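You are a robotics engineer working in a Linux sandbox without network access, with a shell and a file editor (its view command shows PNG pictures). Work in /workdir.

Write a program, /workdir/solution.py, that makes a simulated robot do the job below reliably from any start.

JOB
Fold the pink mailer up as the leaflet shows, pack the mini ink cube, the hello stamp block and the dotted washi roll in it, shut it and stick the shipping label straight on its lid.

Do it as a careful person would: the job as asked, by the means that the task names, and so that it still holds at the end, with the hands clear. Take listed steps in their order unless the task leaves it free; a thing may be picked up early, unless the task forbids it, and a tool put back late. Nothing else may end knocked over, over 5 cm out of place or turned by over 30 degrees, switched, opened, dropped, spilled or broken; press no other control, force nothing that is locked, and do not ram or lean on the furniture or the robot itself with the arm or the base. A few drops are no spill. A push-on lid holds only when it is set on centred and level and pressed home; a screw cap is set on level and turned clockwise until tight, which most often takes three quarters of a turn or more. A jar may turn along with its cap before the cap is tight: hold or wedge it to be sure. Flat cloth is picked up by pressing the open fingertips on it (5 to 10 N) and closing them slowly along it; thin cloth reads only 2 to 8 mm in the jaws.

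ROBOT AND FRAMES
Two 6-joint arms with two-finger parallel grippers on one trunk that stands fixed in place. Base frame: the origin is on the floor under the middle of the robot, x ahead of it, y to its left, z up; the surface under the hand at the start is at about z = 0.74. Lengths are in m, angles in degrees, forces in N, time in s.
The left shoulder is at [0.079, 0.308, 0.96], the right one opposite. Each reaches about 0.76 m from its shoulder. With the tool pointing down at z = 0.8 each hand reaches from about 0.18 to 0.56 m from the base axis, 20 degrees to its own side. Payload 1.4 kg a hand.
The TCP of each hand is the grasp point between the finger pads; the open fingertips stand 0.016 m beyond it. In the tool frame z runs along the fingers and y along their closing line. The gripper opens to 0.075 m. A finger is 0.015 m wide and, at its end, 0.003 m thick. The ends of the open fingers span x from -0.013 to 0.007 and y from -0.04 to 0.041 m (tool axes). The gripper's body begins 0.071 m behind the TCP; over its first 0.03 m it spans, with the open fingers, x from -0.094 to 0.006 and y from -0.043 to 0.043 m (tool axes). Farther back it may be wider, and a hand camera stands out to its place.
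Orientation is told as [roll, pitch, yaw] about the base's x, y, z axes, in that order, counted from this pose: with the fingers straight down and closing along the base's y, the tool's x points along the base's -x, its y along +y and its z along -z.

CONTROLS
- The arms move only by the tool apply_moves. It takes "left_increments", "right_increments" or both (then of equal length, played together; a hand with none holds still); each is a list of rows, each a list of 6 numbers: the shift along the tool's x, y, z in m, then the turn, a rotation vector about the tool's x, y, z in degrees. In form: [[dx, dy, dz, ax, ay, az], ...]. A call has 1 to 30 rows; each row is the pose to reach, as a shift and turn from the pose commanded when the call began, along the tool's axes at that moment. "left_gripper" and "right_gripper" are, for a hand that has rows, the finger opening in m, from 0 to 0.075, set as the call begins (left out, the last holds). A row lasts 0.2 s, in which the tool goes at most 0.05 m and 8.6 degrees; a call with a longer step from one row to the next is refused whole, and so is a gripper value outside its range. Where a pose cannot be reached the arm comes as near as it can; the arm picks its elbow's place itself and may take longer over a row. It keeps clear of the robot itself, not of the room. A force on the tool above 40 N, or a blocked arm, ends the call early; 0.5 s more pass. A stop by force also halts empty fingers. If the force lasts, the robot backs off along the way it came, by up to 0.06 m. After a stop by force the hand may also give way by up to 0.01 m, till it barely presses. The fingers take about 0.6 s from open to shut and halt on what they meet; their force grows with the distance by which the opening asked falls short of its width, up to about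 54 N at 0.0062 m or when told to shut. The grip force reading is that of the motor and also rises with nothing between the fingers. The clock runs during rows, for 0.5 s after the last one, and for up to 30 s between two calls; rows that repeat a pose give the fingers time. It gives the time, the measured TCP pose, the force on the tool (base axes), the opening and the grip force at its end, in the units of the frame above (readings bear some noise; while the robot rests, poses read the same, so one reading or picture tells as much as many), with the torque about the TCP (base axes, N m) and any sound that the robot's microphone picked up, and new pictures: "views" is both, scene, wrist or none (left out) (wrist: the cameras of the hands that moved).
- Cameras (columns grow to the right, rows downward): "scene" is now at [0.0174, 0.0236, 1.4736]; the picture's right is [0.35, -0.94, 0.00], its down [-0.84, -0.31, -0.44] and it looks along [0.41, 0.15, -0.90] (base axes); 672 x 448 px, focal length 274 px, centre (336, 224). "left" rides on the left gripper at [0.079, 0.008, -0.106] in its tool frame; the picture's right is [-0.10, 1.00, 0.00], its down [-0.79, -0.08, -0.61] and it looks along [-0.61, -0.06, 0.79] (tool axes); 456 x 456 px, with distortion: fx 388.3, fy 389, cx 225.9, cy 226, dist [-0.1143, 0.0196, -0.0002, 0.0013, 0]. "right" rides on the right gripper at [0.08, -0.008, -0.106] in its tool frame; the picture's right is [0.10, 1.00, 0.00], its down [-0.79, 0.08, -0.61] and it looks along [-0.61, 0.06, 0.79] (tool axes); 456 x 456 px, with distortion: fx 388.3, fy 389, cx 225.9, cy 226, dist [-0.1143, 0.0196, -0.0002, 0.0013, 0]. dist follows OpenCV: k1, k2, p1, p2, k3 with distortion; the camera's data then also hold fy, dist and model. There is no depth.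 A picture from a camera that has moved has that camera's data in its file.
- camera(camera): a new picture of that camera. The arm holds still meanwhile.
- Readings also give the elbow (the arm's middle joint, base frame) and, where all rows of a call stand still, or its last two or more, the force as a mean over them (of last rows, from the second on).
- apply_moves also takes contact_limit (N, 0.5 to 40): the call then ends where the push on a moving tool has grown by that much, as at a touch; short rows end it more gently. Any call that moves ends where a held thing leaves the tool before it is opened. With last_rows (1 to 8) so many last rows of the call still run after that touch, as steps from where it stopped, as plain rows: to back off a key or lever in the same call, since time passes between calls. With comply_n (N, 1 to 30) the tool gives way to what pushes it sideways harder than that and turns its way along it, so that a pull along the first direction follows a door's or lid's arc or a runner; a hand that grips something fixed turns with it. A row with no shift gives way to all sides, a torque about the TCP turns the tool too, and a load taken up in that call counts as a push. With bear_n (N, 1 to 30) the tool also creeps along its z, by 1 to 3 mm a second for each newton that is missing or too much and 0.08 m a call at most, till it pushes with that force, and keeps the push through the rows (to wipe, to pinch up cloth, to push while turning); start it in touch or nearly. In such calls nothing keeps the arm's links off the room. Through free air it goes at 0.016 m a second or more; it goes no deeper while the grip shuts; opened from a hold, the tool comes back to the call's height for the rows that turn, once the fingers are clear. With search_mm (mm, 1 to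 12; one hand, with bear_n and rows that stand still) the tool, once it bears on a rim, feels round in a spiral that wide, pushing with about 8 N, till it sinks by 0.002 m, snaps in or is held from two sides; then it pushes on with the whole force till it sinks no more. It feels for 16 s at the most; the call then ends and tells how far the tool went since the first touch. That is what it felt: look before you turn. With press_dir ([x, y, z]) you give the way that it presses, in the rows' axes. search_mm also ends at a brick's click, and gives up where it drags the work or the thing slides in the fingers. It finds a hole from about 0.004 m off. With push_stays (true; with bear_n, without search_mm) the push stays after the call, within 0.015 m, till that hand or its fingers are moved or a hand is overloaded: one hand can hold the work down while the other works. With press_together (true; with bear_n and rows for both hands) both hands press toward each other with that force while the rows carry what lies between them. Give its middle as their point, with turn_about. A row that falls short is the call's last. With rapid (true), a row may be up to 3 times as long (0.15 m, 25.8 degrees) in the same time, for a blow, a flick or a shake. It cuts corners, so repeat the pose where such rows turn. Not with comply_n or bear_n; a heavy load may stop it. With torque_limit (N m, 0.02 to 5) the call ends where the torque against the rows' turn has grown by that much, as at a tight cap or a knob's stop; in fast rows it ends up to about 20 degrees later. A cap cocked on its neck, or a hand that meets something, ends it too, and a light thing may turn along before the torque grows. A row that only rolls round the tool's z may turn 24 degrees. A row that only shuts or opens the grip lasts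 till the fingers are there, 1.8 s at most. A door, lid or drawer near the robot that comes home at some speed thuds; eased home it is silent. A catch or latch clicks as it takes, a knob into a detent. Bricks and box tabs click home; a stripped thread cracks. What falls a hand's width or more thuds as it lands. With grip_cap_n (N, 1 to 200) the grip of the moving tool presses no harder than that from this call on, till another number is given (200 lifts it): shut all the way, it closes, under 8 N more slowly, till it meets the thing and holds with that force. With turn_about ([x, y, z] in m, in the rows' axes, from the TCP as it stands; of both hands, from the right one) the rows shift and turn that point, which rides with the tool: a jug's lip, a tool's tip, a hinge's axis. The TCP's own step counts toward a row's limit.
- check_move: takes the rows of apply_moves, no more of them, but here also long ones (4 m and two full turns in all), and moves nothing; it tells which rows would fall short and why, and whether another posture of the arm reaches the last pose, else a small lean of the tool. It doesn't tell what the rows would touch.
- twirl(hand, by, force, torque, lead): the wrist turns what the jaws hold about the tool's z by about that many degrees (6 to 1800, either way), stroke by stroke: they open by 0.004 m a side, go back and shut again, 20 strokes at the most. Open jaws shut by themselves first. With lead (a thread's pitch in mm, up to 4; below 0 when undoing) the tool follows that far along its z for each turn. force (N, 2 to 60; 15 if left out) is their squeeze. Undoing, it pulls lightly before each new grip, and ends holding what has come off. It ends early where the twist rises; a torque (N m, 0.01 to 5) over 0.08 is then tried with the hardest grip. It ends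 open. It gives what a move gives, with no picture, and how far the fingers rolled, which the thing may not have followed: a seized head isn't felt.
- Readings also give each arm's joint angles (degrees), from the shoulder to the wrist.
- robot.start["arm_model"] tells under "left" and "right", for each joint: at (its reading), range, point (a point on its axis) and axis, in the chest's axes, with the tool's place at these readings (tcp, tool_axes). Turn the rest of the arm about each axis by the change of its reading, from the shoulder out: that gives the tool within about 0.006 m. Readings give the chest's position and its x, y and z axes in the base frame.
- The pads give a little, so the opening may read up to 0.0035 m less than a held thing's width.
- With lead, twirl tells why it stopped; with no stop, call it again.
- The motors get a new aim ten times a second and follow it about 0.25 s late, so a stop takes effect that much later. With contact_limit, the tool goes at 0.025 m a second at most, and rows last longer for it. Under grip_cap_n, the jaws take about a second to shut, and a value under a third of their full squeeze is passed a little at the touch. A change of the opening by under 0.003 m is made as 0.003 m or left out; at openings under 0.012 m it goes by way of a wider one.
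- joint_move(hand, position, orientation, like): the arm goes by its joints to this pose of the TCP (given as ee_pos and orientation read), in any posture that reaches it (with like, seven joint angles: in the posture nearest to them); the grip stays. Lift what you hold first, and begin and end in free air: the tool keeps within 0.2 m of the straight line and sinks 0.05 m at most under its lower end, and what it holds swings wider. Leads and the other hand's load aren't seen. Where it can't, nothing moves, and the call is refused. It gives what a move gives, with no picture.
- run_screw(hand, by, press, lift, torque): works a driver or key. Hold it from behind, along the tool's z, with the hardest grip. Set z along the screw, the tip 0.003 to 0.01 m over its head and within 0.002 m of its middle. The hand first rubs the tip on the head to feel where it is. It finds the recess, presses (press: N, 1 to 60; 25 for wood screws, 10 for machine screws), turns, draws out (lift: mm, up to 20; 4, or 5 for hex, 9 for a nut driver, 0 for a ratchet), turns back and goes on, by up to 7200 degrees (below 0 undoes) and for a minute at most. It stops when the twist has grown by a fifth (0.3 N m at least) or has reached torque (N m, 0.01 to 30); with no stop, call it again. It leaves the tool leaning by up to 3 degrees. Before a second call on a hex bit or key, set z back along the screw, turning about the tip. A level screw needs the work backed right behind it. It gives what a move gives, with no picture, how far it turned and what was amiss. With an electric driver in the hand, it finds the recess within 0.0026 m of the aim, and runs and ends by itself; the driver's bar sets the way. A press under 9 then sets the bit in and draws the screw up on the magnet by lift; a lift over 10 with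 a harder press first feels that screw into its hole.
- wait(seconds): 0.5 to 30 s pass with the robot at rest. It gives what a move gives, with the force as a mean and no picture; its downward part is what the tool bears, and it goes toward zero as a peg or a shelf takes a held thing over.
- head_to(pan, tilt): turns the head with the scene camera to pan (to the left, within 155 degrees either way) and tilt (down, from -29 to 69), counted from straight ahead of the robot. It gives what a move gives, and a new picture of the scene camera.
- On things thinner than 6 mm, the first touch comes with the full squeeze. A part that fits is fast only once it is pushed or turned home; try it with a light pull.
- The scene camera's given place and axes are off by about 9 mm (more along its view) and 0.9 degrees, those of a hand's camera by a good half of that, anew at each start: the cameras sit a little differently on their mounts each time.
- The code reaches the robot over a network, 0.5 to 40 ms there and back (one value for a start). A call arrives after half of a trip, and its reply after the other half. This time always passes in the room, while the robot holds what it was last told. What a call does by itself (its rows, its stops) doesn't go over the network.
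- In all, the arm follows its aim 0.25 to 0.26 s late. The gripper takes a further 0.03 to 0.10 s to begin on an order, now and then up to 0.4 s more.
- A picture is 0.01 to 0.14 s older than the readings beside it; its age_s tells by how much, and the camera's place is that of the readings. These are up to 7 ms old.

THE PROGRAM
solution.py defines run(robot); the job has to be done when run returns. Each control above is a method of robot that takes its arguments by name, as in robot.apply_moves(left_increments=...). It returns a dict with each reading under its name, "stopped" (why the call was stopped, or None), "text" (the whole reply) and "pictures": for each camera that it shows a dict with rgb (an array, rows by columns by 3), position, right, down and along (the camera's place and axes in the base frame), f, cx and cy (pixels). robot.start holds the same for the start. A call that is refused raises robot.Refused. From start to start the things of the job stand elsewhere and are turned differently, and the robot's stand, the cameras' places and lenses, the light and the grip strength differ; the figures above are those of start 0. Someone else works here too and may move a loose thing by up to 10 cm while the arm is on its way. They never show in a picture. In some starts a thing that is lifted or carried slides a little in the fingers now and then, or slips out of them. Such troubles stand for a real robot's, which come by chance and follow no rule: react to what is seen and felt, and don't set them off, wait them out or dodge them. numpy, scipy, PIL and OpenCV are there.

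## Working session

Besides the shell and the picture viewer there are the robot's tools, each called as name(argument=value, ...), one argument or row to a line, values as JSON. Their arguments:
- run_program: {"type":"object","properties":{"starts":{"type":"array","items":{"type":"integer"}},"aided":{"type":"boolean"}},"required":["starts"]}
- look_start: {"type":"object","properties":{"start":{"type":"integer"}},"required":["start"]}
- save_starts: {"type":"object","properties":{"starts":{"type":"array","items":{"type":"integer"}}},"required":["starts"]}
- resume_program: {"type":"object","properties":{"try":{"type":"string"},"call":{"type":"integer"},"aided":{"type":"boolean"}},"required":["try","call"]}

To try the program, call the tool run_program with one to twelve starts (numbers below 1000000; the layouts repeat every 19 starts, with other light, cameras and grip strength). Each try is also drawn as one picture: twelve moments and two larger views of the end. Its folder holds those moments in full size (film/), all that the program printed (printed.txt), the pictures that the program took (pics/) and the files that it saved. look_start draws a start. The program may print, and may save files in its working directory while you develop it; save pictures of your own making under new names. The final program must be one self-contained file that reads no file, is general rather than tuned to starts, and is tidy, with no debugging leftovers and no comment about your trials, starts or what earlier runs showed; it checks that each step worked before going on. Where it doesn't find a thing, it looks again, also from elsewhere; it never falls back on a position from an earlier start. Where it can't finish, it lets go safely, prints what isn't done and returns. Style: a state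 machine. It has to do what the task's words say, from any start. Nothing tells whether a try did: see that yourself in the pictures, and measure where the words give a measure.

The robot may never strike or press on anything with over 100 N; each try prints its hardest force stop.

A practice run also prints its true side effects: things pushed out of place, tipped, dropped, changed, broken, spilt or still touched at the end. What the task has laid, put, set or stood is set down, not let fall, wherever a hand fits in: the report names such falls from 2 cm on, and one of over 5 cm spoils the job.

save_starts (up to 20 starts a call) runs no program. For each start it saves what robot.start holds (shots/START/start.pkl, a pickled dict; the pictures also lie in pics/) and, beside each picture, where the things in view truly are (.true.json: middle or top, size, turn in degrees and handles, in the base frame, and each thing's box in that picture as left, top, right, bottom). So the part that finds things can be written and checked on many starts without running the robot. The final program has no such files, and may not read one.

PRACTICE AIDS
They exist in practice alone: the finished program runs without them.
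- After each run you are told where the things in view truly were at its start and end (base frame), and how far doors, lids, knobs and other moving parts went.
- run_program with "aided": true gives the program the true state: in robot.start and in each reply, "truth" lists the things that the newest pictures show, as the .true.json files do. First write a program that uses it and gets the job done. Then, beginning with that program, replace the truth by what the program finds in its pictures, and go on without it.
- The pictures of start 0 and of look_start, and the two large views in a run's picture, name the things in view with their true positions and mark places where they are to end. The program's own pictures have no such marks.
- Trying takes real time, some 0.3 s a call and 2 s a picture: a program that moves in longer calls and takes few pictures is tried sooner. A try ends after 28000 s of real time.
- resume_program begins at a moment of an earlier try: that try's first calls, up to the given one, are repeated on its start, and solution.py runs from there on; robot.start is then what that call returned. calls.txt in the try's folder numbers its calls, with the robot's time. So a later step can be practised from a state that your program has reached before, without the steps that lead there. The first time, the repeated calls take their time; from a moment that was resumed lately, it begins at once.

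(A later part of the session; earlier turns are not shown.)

resume_program(
  try="129_start237",
  call=655,
  aided=true,
)

```text
start 237: the program ran to its end; ended at 1074 s after 89 calls; force stops 0; side effects: none; picture: runs/140_start237/film.png
truly, at the start (base frame, m): pink mailer middle [0.394, 0.002, 0.75], turned -89.0 degrees; mini ink cube middle [0.301, 0.192, 0.758], turned -7.0 degrees; pink mailer inside top [0.398, 0.002, 0.752], turned -89.0 degrees; hello stamp block middle [0.609, 0.216, 0.758], turned 114.0 degrees; dotted washi roll middle [0.438, 0.296, 0.757], turned -146.0 degrees; shipping label middle [0.49, -0.312, 0.824], turned -89.0 degrees; pink mailer left inner wall middle [0.392, 0.171, 0.75], turned to -0.0 degrees (shut 90.0, open 0.0); pink mailer left wall top middle [0.392, 0.142, 0.75], turned to -0.0 degrees (shut 90.0, open 0.0); pink mailer left front ear middle [0.316, 0.103, 0.75], turned to -0.0 degrees (shut 90.0, open 0.0); pink mailer left outer wall middle [0.393, 0.112, 0.75], turned to 0.0 degrees (shut 90.0, open 0.0); pink mailer left back ear middle [0.469, 0.105, 0.75], turned to 0.0 degrees (shut 90.0, open 0.0); pink mailer front wall middle [0.317, 0.001, 0.75], turned to 0.0 degrees (shut 90.0, open 0.0); pink mailer left lid wing middle [0.548, 0.095, 0.75], turned to 0.0 degrees (shut 90.0, open 0.0); pink mailer back wall middle [0.473, 0.003, 0.75], turned to -0.0 degrees (shut 90.0, open 0.0); green project mat middle [0.469, 0.003, 0.744], turned -89.0 degrees; label feeder middle [0.535, -0.311, 0.786], turned -89.0 degrees
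truly, at the end (base frame, m): shipping label middle [0.359, -0.01, 0.803], turned -90.0 degrees; label feeder middle [0.535, -0.311, 0.786], turned -89.0 degrees; pink mailer left wall top middle [0.361, 0.094, 0.803], turned to 94.1 degrees (shut 90.0, open 0.0); pink mailer left outer wall middle [0.361, 0.097, 0.777], turned to 89.5 degrees (shut 90.0, open 0.0); pink mailer left inner wall middle [0.361, 0.09, 0.777], turned to 85.1 degrees (shut 90.0, open 0.0); pink mailer right wall top middle [0.361, -0.066, 0.804], turned to 86.8 degrees (shut 90.0, open 0.0); pink mailer right outer wall middle [0.361, -0.07, 0.777], turned to 89.5 degrees (shut 90.0, open 0.0); pink mailer right inner wall middle [0.361, -0.063, 0.778], turned to 92.4 degrees (shut 90.0, open 0.0)
truly, parts that move: pink mailer left inner wall turns from 90 (shut) to 0 (open) degrees: -0 at the start, -0 to 110.2 on the way, 85.1 at the end; pink mailer left wall top turns from 90 (shut) to 0 (open) degrees: -0 at the start, -0 to 98.8 on the way, 94.1 at the end; pink mailer left front ear turns from 90 (shut) to 0 (open) degrees: -0 at the start, -0 to 155 on the way, 89.4 at the end; pink mailer left outer wall turns from 90 (shut) to 0 (open) degrees: 0 at the start, 0 to 90.5 on the way, 89.5 at the end; pink mailer left back ear turns from 90 (shut) to 0 (open) degrees: 0 at the start, -23.1 to 152.9 on the way, 89.4 at the end; pink mailer front wall turns from 90 (shut) to 0 (open) degrees: 0 at the start, 0 to 91.3 on the way, 89.2 at the end; pink mailer left lid wing turns from 90 (shut) to 0 (open) degrees: 0 at the start, 0 to 160.5 on the way, 95.2 at the end; pink mailer back wall turns from 90 (shut) to 0 (open) degrees: -0 at the start, -0.1 to 146.3 on the way, 91.2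 at the end
peel_label: a move was cut short (stopped in row 1 (right hand): the force on the tool passed its limit (injected))
peel_label: a move was cut short (stopped in row 1 (right hand): the force on the tool passed its limit (injected))
The mailer is folded, packed, shut and labelled.
```

```bash
cd /workdir && sed -n '/peel_label/,/leave_label/p' runs/140_start237/log.txt | cut -c1-170 | head -50; dev/py dev/build.py final && awk 'length>120' solution.py | wc -l; wc -l solution.py; cp solution.py old/final_141.py; cp -r src old/src_141; dev/py -m pyflakes solution.py 2>&1 | head
```

```text
== 665 peel_label right f0 t=966.2
[666] peel_label r[110 -327 79] e[-0.2 0.5 -1.7] F[-1 1 1] g30.0/0 W3/4 white:490,-312,77,-89
[667] peel_label r[108 -326 77] e[-0.1 1 -1.1] F[-0 -0 0] g16.0/0 W3/5 white:490,-312,80,-89
[673] peel_label r[110 -325 82] e[0 0 0] F[0 0 0] g0.3/46 W1/1 white:494,-311,85,-89
!! peel_label: a move was cut short (stopped in row 1 (right hand): the force on the tool passed its limit (injected))
== 673 peel_label right f1 t=973.2
[674] recover/back_off l[-1 226 124] e[0 -0.2 -0 ] F[-0 0 0] g75.0/0 W2/1 white:494,-311,85,-89 t1
[675] peel_label r[110 -326 82] e[-0 -0.4 0 ] F[-0 0 0] g0.3/46 W2/1 
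[678] peel_label r[113 -328 99] e[0 0 0] F[0 0 0] g0.3/46 W1/1 white:495,-313,93,-89 t27
!! peel_label: a move was cut short (stopped in row 1 (right hand): the force on the tool passed its limit (injected))
== 678 peel_label right f2 t=977.7
[679] recover/back_off l[-1 226 124] e[0 -0 -0] F[-0 0 0] g75.0/0 W1/1 
[680] peel_label r[113 -328 99] e[0 0 0.1] F[0 -0 -0] g0.3/46 W1/1 
[681] peel_label r[118 -328 154] e[-0.5 1.2 -0.9] F[0 -1 -0] g0.3/46 W1/2 white:492,-314,137,-89 t53
[683] peel_label r[3 -23 152] e[0.4 0.9 -0.5] F[0 -0 0] g0.3/46 W1/4 lo:89 white:376,-9,135,-90 t53
[684] find white s NOT FOUND (array([376.,  -9., 135.]), -90.0, 53)
== 684 lay_label right f0 t=988.5
[687] look lrs box [359.4  10.8  -0. ] T361,14,0 agr 0.95 232/133/136 front=87(89) back=90(91) lid=91(92) flap=89(88) lo=89(90) lt=81(94) li=98(85) lfe=90(89) lbe=90 lw=9
[688] lay_label r[2 -24 118] e[-1.1 0.1 -0.5] F[1 -0 -0] g0.3/46 W1/2 lo:90 rfe:89 white:375,-12,101,-90 t53
[689] lay_label/settle r[3 -24 117] e[-0.2 -0.3 -0.9] F[0 -0 0] g0.3/46 W1/1 white:375,-12,101,-90 t54
[690] lay_label/settle r[3 -24 118] e[0 0.4 -0.7] F[0 -0 0] g0.3/46 W1/6 white:376,-11,101,-90 t53
[691] lay_label/settle r[3 -24 119] e[0 -0.1 0.8] F[0 -0 -0] g0.3/46 W1/3 white:375,-12,102,-90 t53
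[694] look lrs box [359.6  10.4   0.1] T361,14,0 agr 0.98 222/106/90 front=87(89) back=90(91) lid=91(92) flap=89(88) lo=89(90) lt=81(94) li=98(85) lfe=90(89) lbe=90 lw=90
[695] lay_label r[2 -24 108] e[-0.7 -0.5 0.2] F[1 -0 -0] g0.3/47 W0/2 white:375,-12,91,-90 t53
[696] lay_label/settle r[3 -26 107] e[-0.1 -1.8 -0.4] F[0 0 -0] g0.3/46 W1/4 white:375,-12,90,-90 t53
[697] lay_label/settle r[2 -24 107] e[-1 -0.2 -0.6] F[1 -0 -0] g0.3/46 W2/4 
[698] lay_label/settle r[4 -22 109] e[1 1.7 1.7] F[-0 -0 -0] g0.3/46 W1/2 white:377,-10,92,-90 t52
[699] lay_label r[-20 -22 66] e[-0.5 -1.8 -0.3] F[0 0 -0] g0.3/46 W2/2 white:364,-10,67,-90 t7
== 699 leave_label right f0 t=999.0
0
2751 solution.py
python3.13: No module named pyflakes
```

run_program(
  starts=[19039,19041,19044,19045,19046,19047,19050,19051,19052,19053,19054,19219],
)

```text
start 19039: the program ran to its end; ended at 1012 s after 686 calls; force stops 0; side effects: none; picture: runs/141_start19039/film.png
truly, at the start (base frame, m): pink mailer middle [0.352, 0.001, 0.75], turned -89.0 degrees; mini ink cube middle [0.571, 0.205, 0.758], turned 100.0 degrees; pink mailer inside top [0.356, 0.001, 0.752], turned -89.0 degrees; hello stamp block middle [0.514, 0.273, 0.758], turned 81.0 degrees; dotted washi roll middle [0.395, 0.386, 0.757], turned 137.0 degrees; shipping label middle [0.446, -0.313, 0.824], turned -89.0 degrees; pink mailer front wall middle [0.274, 0.0, 0.75], turned to 0.0 degrees (shut 90.0, open 0.0); pink mailer right front ear middle [0.277, -0.102, 0.75], turned to -0.0 degrees (shut 90.0, open 0.0); pink mailer right outer wall middle [0.353, -0.109, 0.75], turned to 0.0 degrees (shut 90.0, open 0.0); pink mailer right wall top middle [0.354, -0.139, 0.75], turned to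 -0.0 degrees (shut 90.0, open 0.0); pink mailer right inner wall middle [0.354, -0.168, 0.75], turned to -0.0 degrees (shut 90.0, open 0.0); pink mailer left front ear middle [0.274, 0.102, 0.75], turned to -0.0 degrees (shut 90.0, open 0.0); pink mailer right back ear middle [0.43, -0.1, 0.75], turned to 0.0 degrees (shut 90.0, open 0.0); pink mailer back wall middle [0.43, 0.002, 0.75], turned to -0.0 degrees (shut 90.0, open 0.0); green project mat middle [0.427, 0.002, 0.744], turned -89.0 degrees; pink mailer left outer wall middle [0.351, 0.111, 0.75], turned to 0.0 degrees (shut 90.0, open 0.0)
truly, at the end (base frame, m): shipping label middle [0.356, -0.019, 0.803], turned -89.0 degrees; label feeder middle [0.492, -0.312, 0.786], turned -89.0 degrees; pink mailer left wall top middle [0.357, 0.083, 0.804], turned to 83.9 degrees (shut 90.0, open 0.0); pink mailer right wall top middle [0.357, -0.077, 0.804], turned to 86.3 degrees (shut 90.0, open 0.0); pink mailer right outer wall middle [0.357, -0.081, 0.777], turned to 89.5 degrees (shut 90.0, open 0.0); pink mailer left inner wall middle [0.357, 0.079, 0.779], turned to 95.2 degrees (shut 90.0, open 0.0); pink mailer right inner wall middle [0.357, -0.074, 0.778], turned to 92.9 degrees (shut 90.0, open 0.0)
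truly, parts that move: pink mailer front wall turns from 90 (shut) to 0 (open) degrees: 0 at the start, 0 to 91.3 on the way, 89.3 at the end; pink mailer right front ear turns from 90 (shut) to 0 (open) degrees: -0 at the start, -0 to 157 on the way, 89.5 at the end; pink mailer right outer wall turns from 90 (shut) to 0 (open) degrees: 0 at the start, 0 to 90.6 on the way, 89.5 at the end; pink mailer right wall top turns from 90 (shut) to 0 (open) degrees: -0 at the start, -0.2 to 99.3 on the way, 86.3 at the end; pink mailer right inner wall turns from 90 (shut) to 0 (open) degrees: -0 at the start, -0 to 111.1 on the way, 92.9 at the end; pink mailer left front ear turns from 90 (shut) to 0 (open) degrees: -0 at the start, -0 to 151.4 on the way, 89.4 at the end; pink mailer right back ear turns from 90 (shut) to 0 (open) degrees: 0 at the start, -9.2 to 157.1 on the way, 90 at the end; pink mailer back wall turns from 90 (shut) to 0 (open) degrees: -0 at the start, -0 to 146.6 on the way, 91.2 at the end
The mailer is folded, packed, shut and labelled.

start 19041: the program ran to its end; ended at 1111 s after 780 calls; force stops 0; side effects: none; picture: runs/141_start19041/film.png
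truly, at the start (base frame, m): pink mailer middle [0.244, 0.058, 0.75], turned -89.0 degrees; mini ink cube middle [0.448, 0.404, 0.758], turned -136.0 degrees; pink mailer inside top [0.248, 0.058, 0.752], turned -89.0 degrees; hello stamp block middle [0.343, 0.413, 0.758], turned -12.0 degrees; dotted washi roll middle [0.476, 0.325, 0.757], turned -48.0 degrees; shipping label middle [0.339, -0.256, 0.824], turned -89.0 degrees; pink mailer right outer wall middle [0.246, -0.052, 0.75], turned to 0.0 degrees (shut 90.0, open 0.0); pink mailer right back ear middle [0.322, -0.044, 0.75], turned to 0.0 degrees (shut 90.0, open 0.0); pink mailer right wall top middle [0.246, -0.082, 0.75], turned to -0.0 degrees (shut 90.0, open 0.0); pink mailer left inner wall middle [0.242, 0.226, 0.75], turned to -0.0 degrees (shut 90.0, open 0.0); pink mailer back wall middle [0.322, 0.059, 0.75], turned to -0.0 degrees (shut 90.0, open 0.0); pink mailer left wall top middle [0.242, 0.197, 0.75], turned to -0.0 degrees (shut 90.0, open 0.0); pink mailer right inner wall middle [0.247, -0.111, 0.75], turned to -0.0 degrees (shut 90.0, open 0.0); green project mat middle [0.319, 0.059, 0.744], turned -89.0 degrees; pink mailer left outer wall middle [0.243, 0.168, 0.75], turned to 0.0 degrees (shut 90.0, open 0.0); pink mailer left back ear middle [0.319, 0.161, 0.75], turned to 0.0 degrees (shut 90.0, open 0.0)
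truly, at the end (base frame, m): shipping label middle [0.359, 0.082, 0.803], turned -89.0 degrees; label feeder middle [0.385, -0.255, 0.786], turned -89.0 degrees; pink mailer left wall top middle [0.357, 0.185, 0.804], turned to 86.9 degrees (shut 90.0, open 0.0); pink mailer left inner wall middle [0.357, 0.181, 0.778], turned to 92.4 degrees (shut 90.0, open 0.0); pink mailer lid middle [0.359, 0.105, 0.801], turned to 91.4 degrees (shut 90.0, open 0.0); pink mailer front wall middle [0.306, 0.104, 0.777], turned to 89.2 degrees (shut 90.0, open 0.0); pink mailer tuck flap middle [0.309, 0.104, 0.776], turned to 88.1 degrees (shut 90.0, open 0.0); pink mailer back wall middle [0.409, 0.105, 0.777], turned to 91.2 degrees (shut 90.0, open 0.0)
truly, parts that move: pink mailer right outer wall turns from 90 (shut) to 0 (open) degrees: 0 at the start, 0 to 90.5 on the way, 89.5 at the end; pink mailer right back ear turns from 90 (shut) to 0 (open) degrees: 0 at the start, -10.7 to 154.8 on the way, 90.1 at the end; pink mailer right wall top turns from 90 (shut) to 0 (open) degrees: -0 at the start, -0.2 to 98.5 on the way, 91.4 at the end; pink mailer left inner wall turns from 90 (shut) to 0 (open) degrees: -0 at the start, -0 to 110.3 on the way, 92.4 at the end; pink mailer back wall turns from 90 (shut) to 0 (open) degrees: -0 at the start, -0 to 147.1 on the way, 91.2 at the end; pink mailer left wall top turns from 90 (shut) to 0 (open) degrees: -0 at the start, -0 to 98.2 on the way, 86.9 at the end; pink mailer right inner wall turns from 90 (shut) to 0 (open) degrees: -0 at the start, -0 to 109.9 on the way, 87.8 at the end; pink mailer left outer wall turns from 90 (shut) to 0 (open) degrees: 0 at the start, 0 to 90.5 on the way, 89.5 at the end
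The mailer is folded, packed, shut and labelled.

start 19044: the program ran to its end; ended at 1051 s after 717 calls; force stops 0; side effects: none; picture: runs/141_start19044/film.png
truly, at the start (base frame, m): pink mailer middle [0.377, 0.034, 0.75], turned 155.0 degrees; mini ink cube middle [0.418, 0.385, 0.758], turned -140.0 degrees; pink mailer inside top [0.376, 0.03, 0.752], turned 155.0 degrees; hello stamp block middle [0.264, 0.382, 0.758], turned 72.0 degrees; dotted washi roll middle [0.537, 0.18, 0.757], turned -10.0 degrees; shipping label middle [0.396, -0.29, 0.824], turned -89.0 degrees; pink mailer right front ear middle [0.318, 0.147, 0.75], turned to -0.0 degrees (shut 90.0, open 0.0); pink mailer front wall middle [0.411, 0.104, 0.75], turned to 0.0 degrees (shut 90.0, open 0.0); pink mailer right outer wall middle [0.278, 0.081, 0.75], turned to 0.0 degrees (shut 90.0, open 0.0); pink mailer right wall top middle [0.251, 0.094, 0.75], turned to -0.0 degrees (shut 90.0, open 0.0); pink mailer right inner wall middle [0.225, 0.106, 0.75], turned to -0.0 degrees (shut 90.0, open 0.0); label feeder middle [0.441, -0.289, 0.786], turned -89.0 degrees; green project mat middle [0.374, 0.024, 0.744], turned -89.0 degrees; pink mailer right back ear middle [0.252, 0.008, 0.75], turned to 0.0 degrees (shut 90.0, open 0.0); pink mailer left front ear middle [0.503, 0.06, 0.75], turned to -0.0 degrees (shut 90.0, open 0.0); pink mailer back wall middle [0.344, -0.037, 0.75], turned to -0.0 degrees (shut 90.0, open 0.0)
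truly, at the end (base frame, m): shipping label middle [0.357, 0.02, 0.803], turned -88.0 degrees; label feeder middle [0.442, -0.289, 0.786], turned -89.0 degrees; pink mailer left wall top middle [0.351, 0.12, 0.803], turned to 91.8 degrees (shut 90.0, open 0.0); pink mailer left inner wall middle [0.351, 0.116, 0.778], turned to 87.4 degrees (shut 90.0, open 0.0); pink mailer right wall top middle [0.354, -0.041, 0.803], turned to 94.0 degrees (shut 90.0, open 0.0); pink mailer right outer wall middle [0.354, -0.044, 0.777], turned to 89.5 degrees (shut 90.0, open 0.0); pink mailer right inner wall middle [0.354, -0.037, 0.777], turned to 85.2 degrees (shut 90.0, open 0.0)
truly, parts that move: pink mailer right front ear turns from 90 (shut) to 0 (open) degrees: -0 at the start, -0 to 155.4 on the way, 89.4 at the end; pink mailer front wall turns from 90 (shut) to 0 (open) degrees: 0 at the start, 0 to 91.4 on the way, 89.3 at the end; pink mailer right outer wall turns from 90 (shut) to 0 (open) degrees: 0 at the start, 0 to 90.6 on the way, 89.5 at the end; pink mailer right wall top turns from 90 (shut) to 0 (open) degrees: -0 at the start, -0.2 to 99.4 on the way, 94 at the end; pink mailer right inner wall turns from 90 (shut) to 0 (open) degrees: -0 at the start, -0 to 110.5 on the way, 85.2 at the end; pink mailer right back ear turns from 90 (shut) to 0 (open) degrees: 0 at the start, -9 to 157.2 on the way, 90 at the end; pink mailer left front ear turns from 90 (shut) to 0 (open) degrees: -0 at the start, -0 to 151.1 on the way, 89.4 at the end; pink mailer back wall turns from 90 (shut) to 0 (open) degrees: -0 at the start, -0 to 146.4 on the way, 91.2 at the end
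The mailer is folded, packed, shut and labelled.

start 19045: the program ran to its end; ended at 1201 s after 837 calls; force stops 0; side effects: none; picture: runs/141_start19045/film.png
truly, at the start (base frame, m): pink mailer middle [0.256, 0.02, 0.75], turned -90.0 degrees; mini ink cube middle [0.497, 0.242, 0.758], turned 91.0 degrees; pink mailer inside top [0.26, 0.02, 0.752], turned -90.0 degrees; hello stamp block middle [0.347, 0.23, 0.758], turned -2.0 degrees; dotted washi roll middle [0.482, 0.121, 0.757], turned -74.0 degrees; shipping label middle [0.344, -0.296, 0.824], turned -90.0 degrees; pink mailer right outer wall middle [0.255, -0.09, 0.75], turned to 0.0 degrees (shut 90.0, open 0.0); pink mailer right wall top middle [0.255, -0.12, 0.75], turned to -0.0 degrees (shut 90.0, open 0.0); pink mailer right back ear middle [0.332, -0.083, 0.75], turned to 0.0 degrees (shut 90.0, open 0.0); pink mailer right inner wall middle [0.254, -0.149, 0.75], turned to -0.0 degrees (shut 90.0, open 0.0); pink mailer right front ear middle [0.178, -0.082, 0.75], turned to -0.0 degrees (shut 90.0, open 0.0); pink mailer back wall middle [0.334, 0.019, 0.75], turned to -0.0 degrees (shut 90.0, open 0.0); green project mat middle [0.331, 0.019, 0.744], turned -90.0 degrees; pink mailer front wall middle [0.178, 0.021, 0.75], turned to 0.0 degrees (shut 90.0, open 0.0); pink mailer right lid wing middle [0.41, -0.072, 0.75], turned to 0.0 degrees (shut 90.0, open 0.0); pink mailer lid middle [0.41, 0.019, 0.75], turned to -0.0 degrees (shut 90.0, open 0.0)
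truly, at the end (base frame, m): shipping label middle [0.371, 0.013, 0.803], turned -90.0 degrees; label feeder middle [0.389, -0.296, 0.786], turned -90.0 degrees; pink mailer left wall top middle [0.368, 0.114, 0.804], turned to 86.6 degrees (shut 90.0, open 0.0); pink mailer left inner wall middle [0.368, 0.11, 0.778], turned to 92.6 degrees (shut 90.0, open 0.0); pink mailer right wall top middle [0.366, -0.047, 0.804], turned to 87.1 degrees (shut 90.0, open 0.0); pink mailer right outer wall middle [0.366, -0.05, 0.777], turned to 89.5 degrees (shut 90.0, open 0.0); pink mailer right inner wall middle [0.366, -0.043, 0.778], turned to 92.1 degrees (shut 90.0, open 0.0)
truly, parts that move: pink mailer right outer wall turns from 90 (shut) to 0 (open) degrees: 0 at the start, 0 to 90.5 on the way, 89.5 at the end; pink mailer right wall top turns from 90 (shut) to 0 (open) degrees: -0 at the start, -0.2 to 98.9 on the way, 87.1 at the end; pink mailer right back ear turns from 90 (shut) to 0 (open) degrees: 0 at the start, -8.1 to 151.2 on the way, 90 at the end; pink mailer right inner wall turns from 90 (shut) to 0 (open) degrees: -0 at the start, -0 to 110.4 on the way, 92.1 at the end; pink mailer right front ear turns from 90 (shut) to 0 (open) degrees: -0 at the start, -0 to 155.4 on the way, 89.4 at the end; pink mailer back wall turns from 90 (shut) to 0 (open) degrees: -0 at the start, -0 to 145.8 on the way, 91.2 at the end; pink mailer front wall turns from 90 (shut) to 0 (open) degrees: 0 at the start, 0 to 91.3 on the way, 89.3 at the end; pink mailer right lid wing turns from 90 (shut) to 0 (open) degrees: 0 at the start, 0 to 159.2 on the way, 94.6 at the end
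The mailer is folded, packed, shut and labelled.

start 19046: the program ran to its end; ended at 1124 s after 756 calls; force stops 0; side effects: none; picture: runs/141_start19046/film.png
truly, at the start (base frame, m): pink mailer middle [0.293, -0.016, 0.75], turned -90.0 degrees; mini ink cube middle [0.407, 0.316, 0.758], turned -170.0 degrees; pink mailer inside top [0.297, -0.016, 0.752], turned -90.0 degrees; hello stamp block middle [0.334, 0.298, 0.758], turned -136.0 degrees; dotted washi roll middle [0.516, 0.162, 0.757], turned -178.0 degrees; shipping label middle [0.383, -0.331, 0.824], turned -90.0 degrees; pink mailer front wall middle [0.215, -0.016, 0.75], turned to 0.0 degrees (shut 90.0, open 0.0); pink mailer left inner wall middle [0.292, 0.153, 0.75], turned to -0.0 degrees (shut 90.0, open 0.0); pink mailer right outer wall middle [0.293, -0.126, 0.75], turned to 0.0 degrees (shut 90.0, open 0.0); pink mailer right front ear middle [0.216, -0.118, 0.75], turned to -0.0 degrees (shut 90.0, open 0.0); pink mailer left wall top middle [0.292, 0.124, 0.75], turned to -0.0 degrees (shut 90.0, open 0.0); pink mailer right wall top middle [0.293, -0.156, 0.75], turned to -0.0 degrees (shut 90.0, open 0.0); pink mailer back wall middle [0.371, -0.016, 0.75], turned to -0.0 degrees (shut 90.0, open 0.0); pink mailer right back ear middle [0.369, -0.118, 0.75], turned to 0.0 degrees (shut 90.0, open 0.0); pink mailer left outer wall middle [0.292, 0.094, 0.75], turned to 0.0 degrees (shut 90.0, open 0.0); green project mat middle [0.368, -0.016, 0.744], turned -90.0 degrees
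truly, at the end (base frame, m): shipping label middle [0.36, -0.031, 0.803], turned -88.0 degrees; label feeder middle [0.429, -0.331, 0.786], turned -90.0 degrees; pink mailer left wall top middle [0.359, 0.071, 0.804], turned to 85.0 degrees (shut 90.0, open 0.0); pink mailer left inner wall middle [0.359, 0.067, 0.778], turned to 94.2 degrees (shut 90.0, open 0.0); pink mailer right wall top middle [0.363, -0.089, 0.803], turned to 94.1 degrees (shut 90.0, open 0.0); pink mailer right outer wall middle [0.363, -0.093, 0.777], turned to 89.5 degrees (shut 90.0, open 0.0); pink mailer right inner wall middle [0.363, -0.085, 0.777], turned to 85.1 degrees (shut 90.0, open 0.0)
truly, parts that move: pink mailer front wall turns from 90 (shut) to 0 (open) degrees: 0 at the start, 0 to 91.3 on the way, 89.3 at the end; pink mailer left inner wall turns from 90 (shut) to 0 (open) degrees: -0 at the start, -0 to 110.1 on the way, 94.2 at the end; pink mailer right outer wall turns from 90 (shut) to 0 (open) degrees: 0 at the start, 0 to 90.5 on the way, 89.5 at the end; pink mailer right front ear turns from 90 (shut) to 0 (open) degrees: -0 at the start, -0 to 153.8 on the way, 89.4 at the end; pink mailer left wall top turns from 90 (shut) to 0 (open) degrees: -0 at the start, -0 to 97.5 on the way, 85 at the end; pink mailer right wall top turns from 90 (shut) to 0 (open) degrees: -0 at the start, -0.2 to 99.3 on the way, 94.1 at the end; pink mailer back wall turns from 90 (shut) to 0 (open) degrees: -0 at the start, -0 to 142.6 on the way, 91.2 at the end; pink mailer right back ear turns from 90 (shut) to 0 (open) degrees: 0 at the start, -1.4 to 153.7 on the way, 89.7 at the end
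The mailer is folded, packed, shut and labelled.

start 19047: the program ran to its end; ended at 1069 s after 741 calls; force stops 0; side effects: none; picture: runs/141_start19047/film.png
truly, at the start (base frame, m): pink mailer middle [0.394, 0.002, 0.75], turned -89.0 degrees; mini ink cube middle [0.301, 0.192, 0.758], turned -7.0 degrees; pink mailer inside top [0.398, 0.002, 0.752], turned -89.0 degrees; hello stamp block middle [0.609, 0.216, 0.758], turned 114.0 degrees; dotted washi roll middle [0.438, 0.296, 0.757], turned -146.0 degrees; shipping label middle [0.489, -0.312, 0.824], turned -89.0 degrees; pink mailer right front ear middle [0.319, -0.101, 0.75], turned to -0.0 degrees (shut 90.0, open 0.0); pink mailer right outer wall middle [0.396, -0.108, 0.75], turned to 0.0 degrees (shut 90.0, open 0.0); pink mailer right wall top middle [0.396, -0.138, 0.75], turned to -0.0 degrees (shut 90.0, open 0.0); pink mailer right inner wall middle [0.397, -0.167, 0.75], turned to -0.0 degrees (shut 90.0, open 0.0); pink mailer front wall middle [0.317, 0.001, 0.75], turned to 0.0 degrees (shut 90.0, open 0.0); pink mailer right back ear middle [0.472, -0.099, 0.75], turned to 0.0 degrees (shut 90.0, open 0.0); pink mailer back wall middle [0.473, 0.003, 0.75], turned to -0.0 degrees (shut 90.0, open 0.0); green project mat middle [0.469, 0.003, 0.744], turned -89.0 degrees; pink mailer left front ear middle [0.316, 0.103, 0.75], turned to -0.0 degrees (shut 90.0, open 0.0); pink mailer right lid wing middle [0.551, -0.087, 0.75], turned to 0.0 degrees (shut 90.0, open 0.0)
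truly, at the end (base frame, m): shipping label middle [0.357, -0.007, 0.803], turned -91.0 degrees; label feeder middle [0.535, -0.311, 0.786], turned -89.0 degrees; pink mailer left wall top middle [0.361, 0.096, 0.803], turned to 92.4 degrees (shut 90.0, open 0.0); pink mailer left inner wall middle [0.361, 0.092, 0.778], turned to 86.8 degrees (shut 90.0, open 0.0); pink mailer right wall top middle [0.359, -0.065, 0.803], turned to 93.2 degrees (shut 90.0, open 0.0); pink mailer right outer wall middle [0.359, -0.068, 0.777], turned to 89.5 degrees (shut 90.0, open 0.0); pink mailer right inner wall middle [0.359, -0.061, 0.777], turned to 86.0 degrees (shut 90.0, open 0.0)
truly, parts that move: pink mailer right front ear turns from 90 (shut) to 0 (open) degrees: -0 at the start, -0 to 155.2 on the way, 89.4 at the end; pink mailer right outer wall turns from 90 (shut) to 0 (open) degrees: 0 at the start, 0 to 90.5 on the way, 89.5 at the end; pink mailer right wall top turns from 90 (shut) to 0 (open) degrees: -0 at the start, -0.2 to 98.9 on the way, 93.2 at the end; pink mailer right inner wall turns from 90 (shut) to 0 (open) degrees: -0 at the start, -0 to 110.4 on the way, 86 at the end; pink mailer front wall turns from 90 (shut) to 0 (open) degrees: 0 at the start, 0 to 91.3 on the way, 89.3 at the end; pink mailer right back ear turns from 90 (shut) to 0 (open) degrees: 0 at the start, -9.3 to 155.5 on the way, 89.6 at the end; pink mailer back wall turns from 90 (shut) to 0 (open) degrees: -0 at the start, -0 to 146.7 on the way, 91.2 at the end; pink mailer left front ear turns from 90 (shut) to 0 (open) degrees: -0 at the start, -0 to 151.5 on the way, 89.4 at the end
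The mailer is folded, packed, shut and labelled.

start 19050: the program ran to its end; ended at 1101 s after 771 calls; force stops 0; side effects: none; picture: runs/141_start19050/film.png
truly, at the start (base frame, m): pink mailer middle [0.361, 0.146, 0.75], turned -104.0 degrees; mini ink cube middle [0.25, 0.336, 0.758], turned -121.0 degrees; pink mailer inside top [0.365, 0.145, 0.752], turned -104.0 degrees; hello stamp block middle [0.501, 0.469, 0.758], turned 121.0 degrees; dotted washi roll middle [0.519, 0.283, 0.757], turned -36.0 degrees; shipping label middle [0.428, -0.197, 0.824], turned -91.0 degrees; pink mailer right inner wall middle [0.319, -0.018, 0.75], turned to -0.0 degrees (shut 90.0, open 0.0); pink mailer right wall top middle [0.326, 0.01, 0.75], turned to -0.0 degrees (shut 90.0, open 0.0); pink mailer right outer wall middle [0.334, 0.039, 0.75], turned to 0.0 degrees (shut 90.0, open 0.0); pink mailer right front ear middle [0.261, 0.066, 0.75], turned to -0.0 degrees (shut 90.0, open 0.0); pink mailer left front ear middle [0.312, 0.264, 0.75], turned to -0.0 degrees (shut 90.0, open 0.0); pink mailer right back ear middle [0.41, 0.028, 0.75], turned to 0.0 degrees (shut 90.0, open 0.0); pink mailer left inner wall middle [0.403, 0.309, 0.75], turned to -0.0 degrees (shut 90.0, open 0.0); pink mailer left wall top middle [0.396, 0.281, 0.75], turned to -0.0 degrees (shut 90.0, open 0.0); pink mailer left outer wall middle [0.388, 0.252, 0.75], turned to 0.0 degrees (shut 90.0, open 0.0); pink mailer front wall middle [0.286, 0.165, 0.75], turned to 0.0 degrees (shut 90.0, open 0.0)
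truly, at the end (base frame, m): shipping label middle [0.358, 0.097, 0.803], turned -90.0 degrees; pink mailer left wall top middle [0.359, 0.199, 0.803], turned to 94.0 degrees (shut 90.0, open 0.0); label feeder middle [0.474, -0.197, 0.786], turned -91.0 degrees; pink mailer left inner wall middle [0.359, 0.196, 0.777], turned to 85.2 degrees (shut 90.0, open 0.0); pink mailer lid middle [0.359, 0.119, 0.801], turned to 91.4 degrees (shut 90.0, open 0.0); pink mailer front wall middle [0.307, 0.119, 0.777], turned to 89.2 degrees (shut 90.0, open 0.0); pink mailer tuck flap middle [0.31, 0.119, 0.776], turned to 88.1 degrees (shut 90.0, open 0.0); pink mailer back wall middle [0.41, 0.119, 0.777], turned to 91.3 degrees (shut 90.0, open 0.0); green project mat middle [0.417, 0.119, 0.744], turned -91.0 degrees; pink mailer right wall top middle [0.359, 0.039, 0.804], turned to 87.1 degrees (shut 90.0, open 0.0); pink mailer right outer wall middle [0.359, 0.036, 0.777], turned to 89.5 degrees (shut 90.0, open 0.0); pink mailer right inner wall middle [0.359, 0.043, 0.778], turned to 92.1 degrees (shut 90.0, open 0.0)
truly, parts that move: pink mailer right inner wall turns from 90 (shut) to 0 (open) degrees: -0 at the start, -0 to 110.6 on the way, 92.1 at the end; pink mailer right wall top turns from 90 (shut) to 0 (open) degrees: -0 at the start, -0.2 to 98.5 on the way, 87.1 at the end; pink mailer right outer wall turns from 90 (shut) to 0 (open) degrees: 0 at the start, 0 to 90.5 on the way, 89.5 at the end; pink mailer right front ear turns from 90 (shut) to 0 (open) degrees: -0 at the start, -0 to 153.3 on the way, 89.4 at the end; pink mailer left front ear turns from 90 (shut) to 0 (open) degrees: -0 at the start, -0 to 152.7 on the way, 89.4 at the end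; pink mailer right back ear turns from 90 (shut) to 0 (open) degrees: 0 at the start, -1.1 to 155.1 on the way, 89.5 at the end; pink mailer left inner wall turns from 90 (shut) to 0 (open) degrees: -0 at the start, -0 to 109.9 on the way, 85.2 at the end; pink mailer left wall top turns from 90 (shut) to 0 (open) degrees: -0 at the start, -0 to 94.2 on the way, 94 at the end
pack: the ink cube is not in the fingers
The mailer is folded, packed, shut and labelled.

start 19051: the program ran to its end; ended at 1079 s after 743 calls; force stops 1, the hardest at 40 N; side effects: none; picture: runs/141_start19051/film.png
truly, at the start (base frame, m): pink mailer middle [0.279, 0.04, 0.75], turned -86.0 degrees; mini ink cube middle [0.271, 0.296, 0.758], turned -9.0 degrees; pink mailer inside top [0.283, 0.04, 0.752], turned -86.0 degrees; hello stamp block middle [0.264, 0.374, 0.758], turned 89.0 degrees; dotted washi roll middle [0.369, 0.25, 0.757], turned 78.0 degrees; shipping label middle [0.338, -0.306, 0.824], turned -90.0 degrees; pink mailer right outer wall middle [0.288, -0.07, 0.75], turned to 0.0 degrees (shut 90.0, open 0.0); pink mailer right wall top middle [0.29, -0.099, 0.75], turned to -0.0 degrees (shut 90.0, open 0.0); pink mailer right front ear middle [0.211, -0.068, 0.75], turned to -0.0 degrees (shut 90.0, open 0.0); pink mailer right inner wall middle [0.292, -0.128, 0.75], turned to -0.0 degrees (shut 90.0, open 0.0); pink mailer right back ear middle [0.363, -0.056, 0.75], turned to 0.0 degrees (shut 90.0, open 0.0); green project mat middle [0.322, 0.009, 0.744], turned -90.0 degrees; pink mailer front wall middle [0.202, 0.034, 0.75], turned to 0.0 degrees (shut 90.0, open 0.0); pink mailer left inner wall middle [0.266,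 0.208, 0.75], turned to -0.0 degrees (shut 90.0, open 0.0); pink mailer back wall middle [0.357, 0.046, 0.75], turned to -0.0 degrees (shut 90.0, open 0.0); pink mailer left wall top middle [0.268, 0.179, 0.75], turned to -0.0 degrees (shut 90.0, open 0.0)
truly, at the end (base frame, m): shipping label middle [0.356, -0.008, 0.803], turned -91.0 degrees; label feeder middle [0.383, -0.305, 0.786], turned -90.0 degrees; pink mailer left wall top middle [0.358, 0.095, 0.804], turned to 89.8 degrees (shut 90.0, open 0.0); pink mailer left outer wall middle [0.358, 0.098, 0.777], turned to 89.5 degrees (shut 90.0, open 0.0); pink mailer left inner wall middle [0.357, 0.091, 0.778], turned to 89.4 degrees (shut 90.0, open 0.0); pink mailer right wall top middle [0.355, -0.066, 0.804], turned to 90.0 degrees (shut 90.0, open 0.0); pink mailer right outer wall middle [0.355, -0.069, 0.777], turned to 89.5 degrees (shut 90.0, open 0.0); pink mailer right inner wall middle [0.355, -0.062, 0.778], turned to 89.2 degrees (shut 90.0, open 0.0)
truly, parts that move: pink mailer right outer wall turns from 90 (shut) to 0 (open) degrees: 0 at the start, -0.1 to 90.5 on the way, 89.5 at the end; pink mailer right wall top turns from 90 (shut) to 0 (open) degrees: -0 at the start, -0.1 to 98.8 on the way, 90 at the end; pink mailer right front ear turns from 90 (shut) to 0 (open) degrees: -0 at the start, -0 to 155.1 on the way, 89.4 at the end; pink mailer right inner wall turns from 90 (shut) to 0 (open) degrees: -0 at the start, -0 to 110.7 on the way, 89.2 at the end; pink mailer right back ear turns from 90 (shut) to 0 (open) degrees: 0 at the start, -9.3 to 155.2 on the way, 89.7 at the end; pink mailer front wall turns from 90 (shut) to 0 (open) degrees: 0 at the start, 0 to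 91.3 on the way, 89.3 at the end; pink mailer left inner wall turns from 90 (shut) to 0 (open) degrees: -0 at the start, -0 to 110.2 on the way, 89.4 at the end; pink mailer back wall turns from 90 (shut) to 0 (open) degrees: -0 at the start, -0 to 146.6 on the way, 91.2 at the end
The mailer is folded, packed, shut and labelled.

start 19052: the program ran to its end; ended at 1112 s after 753 calls; force stops 1, the hardest at 40 N; side effects: none; picture: runs/141_start19052/film.png
truly, at the start (base frame, m): pink mailer middle [0.477, 0.015, 0.75], turned -149.0 degrees; mini ink cube middle [0.322, 0.149, 0.758], turned -54.0 degrees; pink mailer inside top [0.479, 0.012, 0.752], turned -149.0 degrees; hello stamp block middle [0.491, 0.21, 0.758], turned 96.0 degrees; shipping label middle [0.477, -0.369, 0.824], turned -91.0 degrees; pink mailer right inner wall middle [0.333, -0.072, 0.75], turned to -0.0 degrees (shut 90.0, open 0.0); pink mailer right wall top middle [0.357, -0.057, 0.75], turned to -0.0 degrees (shut 90.0, open 0.0); pink mailer right outer wall middle [0.383, -0.041, 0.75], turned to 0.0 degrees (shut 90.0, open 0.0); pink mailer right back ear middle [0.429, -0.103, 0.75], turned to 0.0 degrees (shut 90.0, open 0.0); pink mailer right front ear middle [0.35, 0.028, 0.75], turned to -0.0 degrees (shut 90.0, open 0.0); green project mat middle [0.468, -0.054, 0.744], turned -91.0 degrees; pink mailer right lid wing middle [0.479, -0.165, 0.75], turned to 0.0 degrees (shut 90.0, open 0.0); pink mailer front wall middle [0.437, 0.082, 0.75], turned to 0.0 degrees (shut 90.0, open 0.0); pink mailer back wall middle [0.518, -0.052, 0.75], turned to -0.0 degrees (shut 90.0, open 0.0); pink mailer lid middle [0.557, -0.117, 0.75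], turned to -0.0 degrees (shut 90.0, open 0.0); pink mailer left front ear middle [0.525, 0.134, 0.75], turned to -0.0 degrees (shut 90.0, open 0.0)
truly, at the end (base frame, m): shipping label middle [0.363, -0.012, 0.803], turned -93.0 degrees; label feeder middle [0.523, -0.37, 0.786], turned -91.0 degrees; pink mailer left wall top middle [0.369, 0.089, 0.803], turned to 91.5 degrees (shut 90.0, open 0.0); pink mailer left inner wall middle [0.369, 0.085, 0.778], turned to 87.7 degrees (shut 90.0, open 0.0); pink mailer front wall middle [0.312, 0.012, 0.777], turned to 89.3 degrees (shut 90.0, open 0.0); pink mailer tuck flap middle [0.315, 0.012, 0.776], turned to 88.0 degrees (shut 90.0, open 0.0); pink mailer right wall top middle [0.359, -0.071, 0.803], turned to 91.7 degrees (shut 90.0, open 0.0); pink mailer lid middle [0.364, 0.009, 0.801], turned to 91.5 degrees (shut 90.0, open 0.0); pink mailer right outer wall middle [0.359, -0.074, 0.777], turned to 89.5 degrees (shut 90.0, open 0.0); pink mailer right inner wall middle [0.359, -0.067, 0.778], turned to 87.6 degrees (shut 90.0, open 0.0)
truly, parts that move: pink mailer right inner wall turns from 90 (shut) to 0 (open) degrees: -0 at the start, -0 to 110 on the way, 87.6 at the end; pink mailer right wall top turns from 90 (shut) to 0 (open) degrees: -0 at the start, -0.3 to 99.3 on the way, 91.7 at the end; pink mailer right outer wall turns from 90 (shut) to 0 (open) degrees: 0 at the start, 0 to 90.5 on the way, 89.5 at the end; pink mailer right back ear turns from 90 (shut) to 0 (open) degrees: 0 at the start, -8.7 to 157 on the way, 90.1 at the end; pink mailer right front ear turns from 90 (shut) to 0 (open) degrees: -0 at the start, -0 to 154.2 on the way, 89.5 at the end; pink mailer right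 lid wing turns from 90 (shut) to 0 (open) degrees: 0 at the start, 0 to 160.9 on the way, 95.6 at the end; pink mailer front wall turns from 90 (shut) to 0 (open) degrees: 0 at the start, 0 to 91.3 on the way, 89.3 at the end; pink mailer back wall turns from 90 (shut) to 0 (open) degrees: -0 at the start, -0 to 146.2 on the way, 91.2 at the end
The mailer is folded, packed, shut and labelled.

start 19053: the program ran to its end; ended at 1174 s after 806 calls; force stops 0; side effects: none; picture: runs/141_start19053/film.png
truly, at the start (base frame, m): pink mailer middle [0.424, -0.052, 0.75], turned 121.0 degrees; mini ink cube middle [0.198, 0.212, 0.758], turned 45.0 degrees; pink mailer inside top [0.42, -0.055, 0.752], turned 121.0 degrees; hello stamp block middle [0.294, 0.18, 0.758], turned -162.0 degrees; dotted washi roll middle [0.42, 0.172, 0.757], turned -10.0 degrees; shipping label middle [0.383, -0.375, 0.824], turned -91.0 degrees; pink mailer lid middle [0.291, -0.132, 0.75], turned to -0.0 degrees (shut 90.0, open 0.0); pink mailer right inner wall middle [0.336, 0.092, 0.75], turned to -0.0 degrees (shut 90.0, open 0.0); pink mailer back wall middle [0.357, -0.093, 0.75], turned to -0.0 degrees (shut 90.0, open 0.0); pink mailer right wall top middle [0.351, 0.067, 0.75], turned to -0.0 degrees (shut 90.0, open 0.0); pink mailer left lid wing middle [0.338, -0.211, 0.75], turned to 0.0 degrees (shut 90.0, open 0.0); pink mailer tuck flap middle [0.229, -0.17, 0.75], turned to -0.0 degrees (shut 90.0, open 0.0); green project mat middle [0.374, -0.06, 0.744], turned -91.0 degrees; pink mailer right lid wing middle [0.244, -0.055, 0.75], turned to 0.0 degrees (shut 90.0, open 0.0); pink mailer right outer wall middle [0.367, 0.042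, 0.75], turned to 0.0 degrees (shut 90.0, open 0.0); pink mailer left back ear middle [0.411, -0.18, 0.75], turned to 0.0 degrees (shut 90.0, open 0.0)
truly, at the end (base frame, m): shipping label middle [0.365, -0.078, 0.803], turned -89.0 degrees; label feeder middle [0.428, -0.376, 0.786], turned -91.0 degrees; pink mailer right wall top middle [0.367, -0.137, 0.804], turned to 88.5 degrees (shut 90.0, open 0.0); pink mailer right outer wall middle [0.367, -0.141, 0.777], turned to 89.5 degrees (shut 90.0, open 0.0); pink mailer right inner wall middle [0.367, -0.133, 0.778], turned to 90.7 degrees (shut 90.0, open 0.0); pink mailer left wall top middle [0.367, 0.023, 0.804], turned to 88.2 degrees (shut 90.0, open 0.0); pink mailer left inner wall middle [0.367, 0.019, 0.778], turned to 91.0 degrees (shut 90.0, open 0.0); pink mailer lid middle [0.367, -0.057, 0.801], turned to 91.4 degrees (shut 90.0, open 0.0); pink mailer front wall middle [0.315, -0.057, 0.777], turned to 89.2 degrees (shut 90.0, open 0.0); pink mailer tuck flap middle [0.318, -0.057, 0.776], turned to 88.1 degrees (shut 90.0, open 0.0)
truly, parts that move: pink mailer lid turns from 90 (shut) to 0 (open) degrees: -0 at the start, -9.6 to 91.5 on the way, 91.4 at the end; pink mailer right inner wall turns from 90 (shut) to 0 (open) degrees: -0 at the start, -0 to 110.4 on the way, 90.7 at the end; pink mailer back wall turns from 90 (shut) to 0 (open) degrees: -0 at the start, -0 to 145.6 on the way, 91.3 at the end; pink mailer right wall top turns from 90 (shut) to 0 (open) degrees: -0 at the start, -0.2 to 98.6 on the way, 88.5 at the end; pink mailer left lid wing turns from 90 (shut) to 0 (open) degrees: 0 at the start, 0 to 159 on the way, 94.4 at the end; pink mailer tuck flap turns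 from 90 (shut) to 0 (open) degrees: -0 at the start, -0 to 115.5 on the way, 88.1 at the end; pink mailer right lid wing turns from 90 (shut) to 0 (open) degrees: 0 at the start, 0 to 157.2 on the way, 93.3 at the end; pink mailer right outer wall turns from 90 (shut) to 0 (open) degrees: 0 at the start, 0 to 90.5 on the way, 89.5 at the end
The mailer is folded, packed, shut and labelled.

start 19054: the program ran to its end; ended at 1092 s after 758 calls; force stops 0; side effects: none; picture: runs/141_start19054/film.png
truly, at the start (base frame, m): pink mailer middle [0.437, 0.053, 0.75], turned 154.0 degrees; mini ink cube middle [0.251, 0.228, 0.758], turned 41.0 degrees; pink mailer inside top [0.435, 0.049, 0.752], turned 154.0 degrees; hello stamp block middle [0.445, 0.405, 0.758], turned 101.0 degrees; dotted washi roll middle [0.523, 0.264, 0.757], turned -74.0 degrees; shipping label middle [0.428, -0.281, 0.824], turned -92.0 degrees; pink mailer right lid wing middle [0.287, -0.047, 0.75], turned to 0.0 degrees (shut 90.0, open 0.0); pink mailer right back ear middle [0.311, 0.029, 0.75], turned to 0.0 degrees (shut 90.0, open 0.0); pink mailer lid middle [0.369, -0.086, 0.75], turned to -0.0 degrees (shut 90.0, open 0.0); pink mailer tuck flap middle [0.337, -0.151, 0.75], turned to -0.0 degrees (shut 90.0, open 0.0); pink mailer back wall middle [0.402, -0.017, 0.75], turned to -0.0 degrees (shut 90.0, open 0.0); pink mailer right front ear middle [0.378, 0.167, 0.75], turned to -0.0 degrees (shut 90.0, open 0.0); pink mailer right outer wall middle [0.338, 0.101, 0.75], turned to 0.0 degrees (shut 90.0, open 0.0); pink mailer right wall top middle [0.311, 0.114, 0.75], turned to -0.0 degrees (shut 90.0, open 0.0); pink mailer right inner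 wall middle [0.285, 0.127, 0.75], turned to -0.0 degrees (shut 90.0, open 0.0); green project mat middle [0.421, 0.034, 0.744], turned -92.0 degrees
truly, at the end (base frame, m): shipping label middle [0.365, 0.019, 0.803], turned -91.0 degrees; label feeder middle [0.473, -0.283, 0.786], turned -92.0 degrees; pink mailer left wall top middle [0.369, 0.119, 0.803], turned to 94.3 degrees (shut 90.0, open 0.0); pink mailer left inner wall middle [0.368, 0.116, 0.777], turned to 84.9 degrees (shut 90.0, open 0.0); pink mailer right wall top middle [0.364, -0.041, 0.803], turned to 94.1 degrees (shut 90.0, open 0.0); pink mailer right outer wall middle [0.364, -0.044, 0.777], turned to 89.5 degrees (shut 90.0, open 0.0); pink mailer right inner wall middle [0.364, -0.037, 0.777], turned to 85.1 degrees (shut 90.0, open 0.0)
truly, parts that move: pink mailer right lid wing turns from 90 (shut) to 0 (open) degrees: 0 at the start, 0 to 160.4 on the way, 95.3 at the end; pink mailer right back ear turns from 90 (shut) to 0 (open) degrees: 0 at the start, -10.2 to 156.4 on the way, 89.9 at the end; pink mailer lid turns from 90 (shut) to 0 (open) degrees: -0 at the start, -8.2 to 91.5 on the way, 91.5 at the end; pink mailer tuck flap turns from 90 (shut) to 0 (open) degrees: -0 at the start, -0.9 to 120.1 on the way, 88 at the end; pink mailer back wall turns from 90 (shut) to 0 (open) degrees: -0 at the start, -0 to 147.3 on the way, 91.2 at the end; pink mailer right front ear turns from 90 (shut) to 0 (open) degrees: -0 at the start, -0 to 155.1 on the way, 89.4 at the end; pink mailer right outer wall turns from 90 (shut) to 0 (open) degrees: 0 at the start, 0 to 90.5 on the way, 89.5 at the end; pink mailer right wall top turns from 90 (shut) to 0 (open) degrees: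 -0 at the start, -0.2 to 98.7 on the way, 94.1 at the end
pack: the ink cube is not in the fingers
The mailer is folded, packed, shut and labelled.

start 19219: the program ran to its end; ended at 1279 s after 840 calls; force stops 0; side effects: none; picture: runs/141_start19219/film.png
truly, at the start (base frame, m): pink mailer middle [0.254, -0.219, 0.75], turned -132.0 degrees; mini ink cube middle [0.367, 0.056, 0.758], turned -145.0 degrees; pink mailer inside top [0.257, -0.221, 0.752], turned -132.0 degrees; hello stamp block middle [0.507, -0.019, 0.758], turned 69.0 degrees; dotted washi roll middle [0.536, -0.205, 0.757], turned -79.0 degrees; shipping label middle [0.038, -0.501, 0.824], turned -135.0 degrees; pink mailer right lid wing middle [0.309, -0.39, 0.75], turned to 0.0 degrees (shut 90.0, open 0.0); pink mailer right back ear middle [0.243, -0.346, 0.75], turned to 0.0 degrees (shut 90.0, open 0.0); pink mailer left front ear middle [0.265, -0.091, 0.75], turned to -0.0 degrees (shut 90.0, open 0.0); pink mailer lid middle [0.37, -0.321, 0.75], turned to -0.0 degrees (shut 90.0, open 0.0); mailer leaflet middle [0.481, -0.501, 0.873], turned -135.0 degrees; pink mailer tuck flap middle [0.424, -0.37, 0.75], turned to -0.0 degrees (shut 90.0, open 0.0); pink mailer left inner wall middle [0.366, -0.093, 0.75], turned to -0.0 degrees (shut 90.0, open 0.0); pink mailer left wall top middle [0.347, -0.114, 0.75], turned to -0.0 degrees (shut 90.0, open 0.0); pink mailer back wall middle [0.313, -0.271, 0.75], turned to -0.0 degrees (shut 90.0, open 0.0); pink mailer left outer wall middle [0.327, -0.136, 0.75], turned to 0.0 degrees (shut 90.0, open 0.0)
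truly, at the end (base frame, m): shipping label middle [0.375, -0.113, 0.803], turned -91.0 degrees; mailer leaflet middle [0.481, -0.502, 0.873], turned -135.0 degrees; label feeder middle [0.07, -0.534, 0.786], turned -135.0 degrees; green project mat middle [0.252, -0.269, 0.744], turned -135.0 degrees; pink mailer left wall top middle [0.379, -0.012, 0.803], turned to 94.2 degrees (shut 90.0, open 0.0); pink mailer right wall top middle [0.377, -0.172, 0.804], turned to 88.5 degrees (shut 90.0, open 0.0); pink mailer right outer wall middle [0.377, -0.175, 0.777], turned to 89.5 degrees (shut 90.0, open 0.0); pink mailer right inner wall middle [0.377, -0.168, 0.778], turned to 90.8 degrees (shut 90.0, open 0.0); pink mailer front wall middle [0.326, -0.091, 0.777], turned to 89.3 degrees (shut 90.0, open 0.0); pink mailer lid middle [0.378, -0.092, 0.801], turned to 91.5 degrees (shut 90.0, open 0.0); pink mailer tuck flap middle [0.329, -0.091, 0.776], turned to 88.0 degrees (shut 90.0, open 0.0); pink mailer back wall middle [0.429, -0.093, 0.777], turned to 91.2 degrees (shut 90.0, open 0.0); wrapped notelet pack middle [0.191, -0.842, 0.755], turned -142.0 degrees
truly, parts that move: pink mailer right lid wing turns from 90 (shut) to 0 (open) degrees: 0 at the start, 0 to 160.9 on the way, 95.6 at the end; pink mailer right back ear turns from 90 (shut) to 0 (open) degrees: 0 at the start, -23.8 to 154.6 on the way, 89.4 at the end; pink mailer left front ear turns from 90 (shut) to 0 (open) degrees: -0 at the start, -0 to 157.2 on the way, 89.5 at the end; pink mailer lid turns from 90 (shut) to 0 (open) degrees: -0 at the start, -8.4 to 91.5 on the way, 91.5 at the end; pink mailer tuck flap turns from 90 (shut) to 0 (open) degrees: -0 at the start, -1.5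 to 119.9 on the way, 88 at the end; pink mailer left inner wall turns from 90 (shut) to 0 (open) degrees: -0 at the start, -0 to 110.5 on the way, 85 at the end; pink mailer left wall top turns from 90 (shut) to 0 (open) degrees: -0 at the start, -0.2 to 99.2 on the way, 94.2 at the end; pink mailer back wall turns from 90 (shut) to 0 (open) degrees: -0 at the start, -0 to 146.5 on the way, 91.2 at the end
make_room: the washi roll has been moved
The mailer is folded, packed, shut and labelled.
```

```bash
cd /workdir && dev/py dev/ends.py 141 && echo ok
```

```text
ok
```

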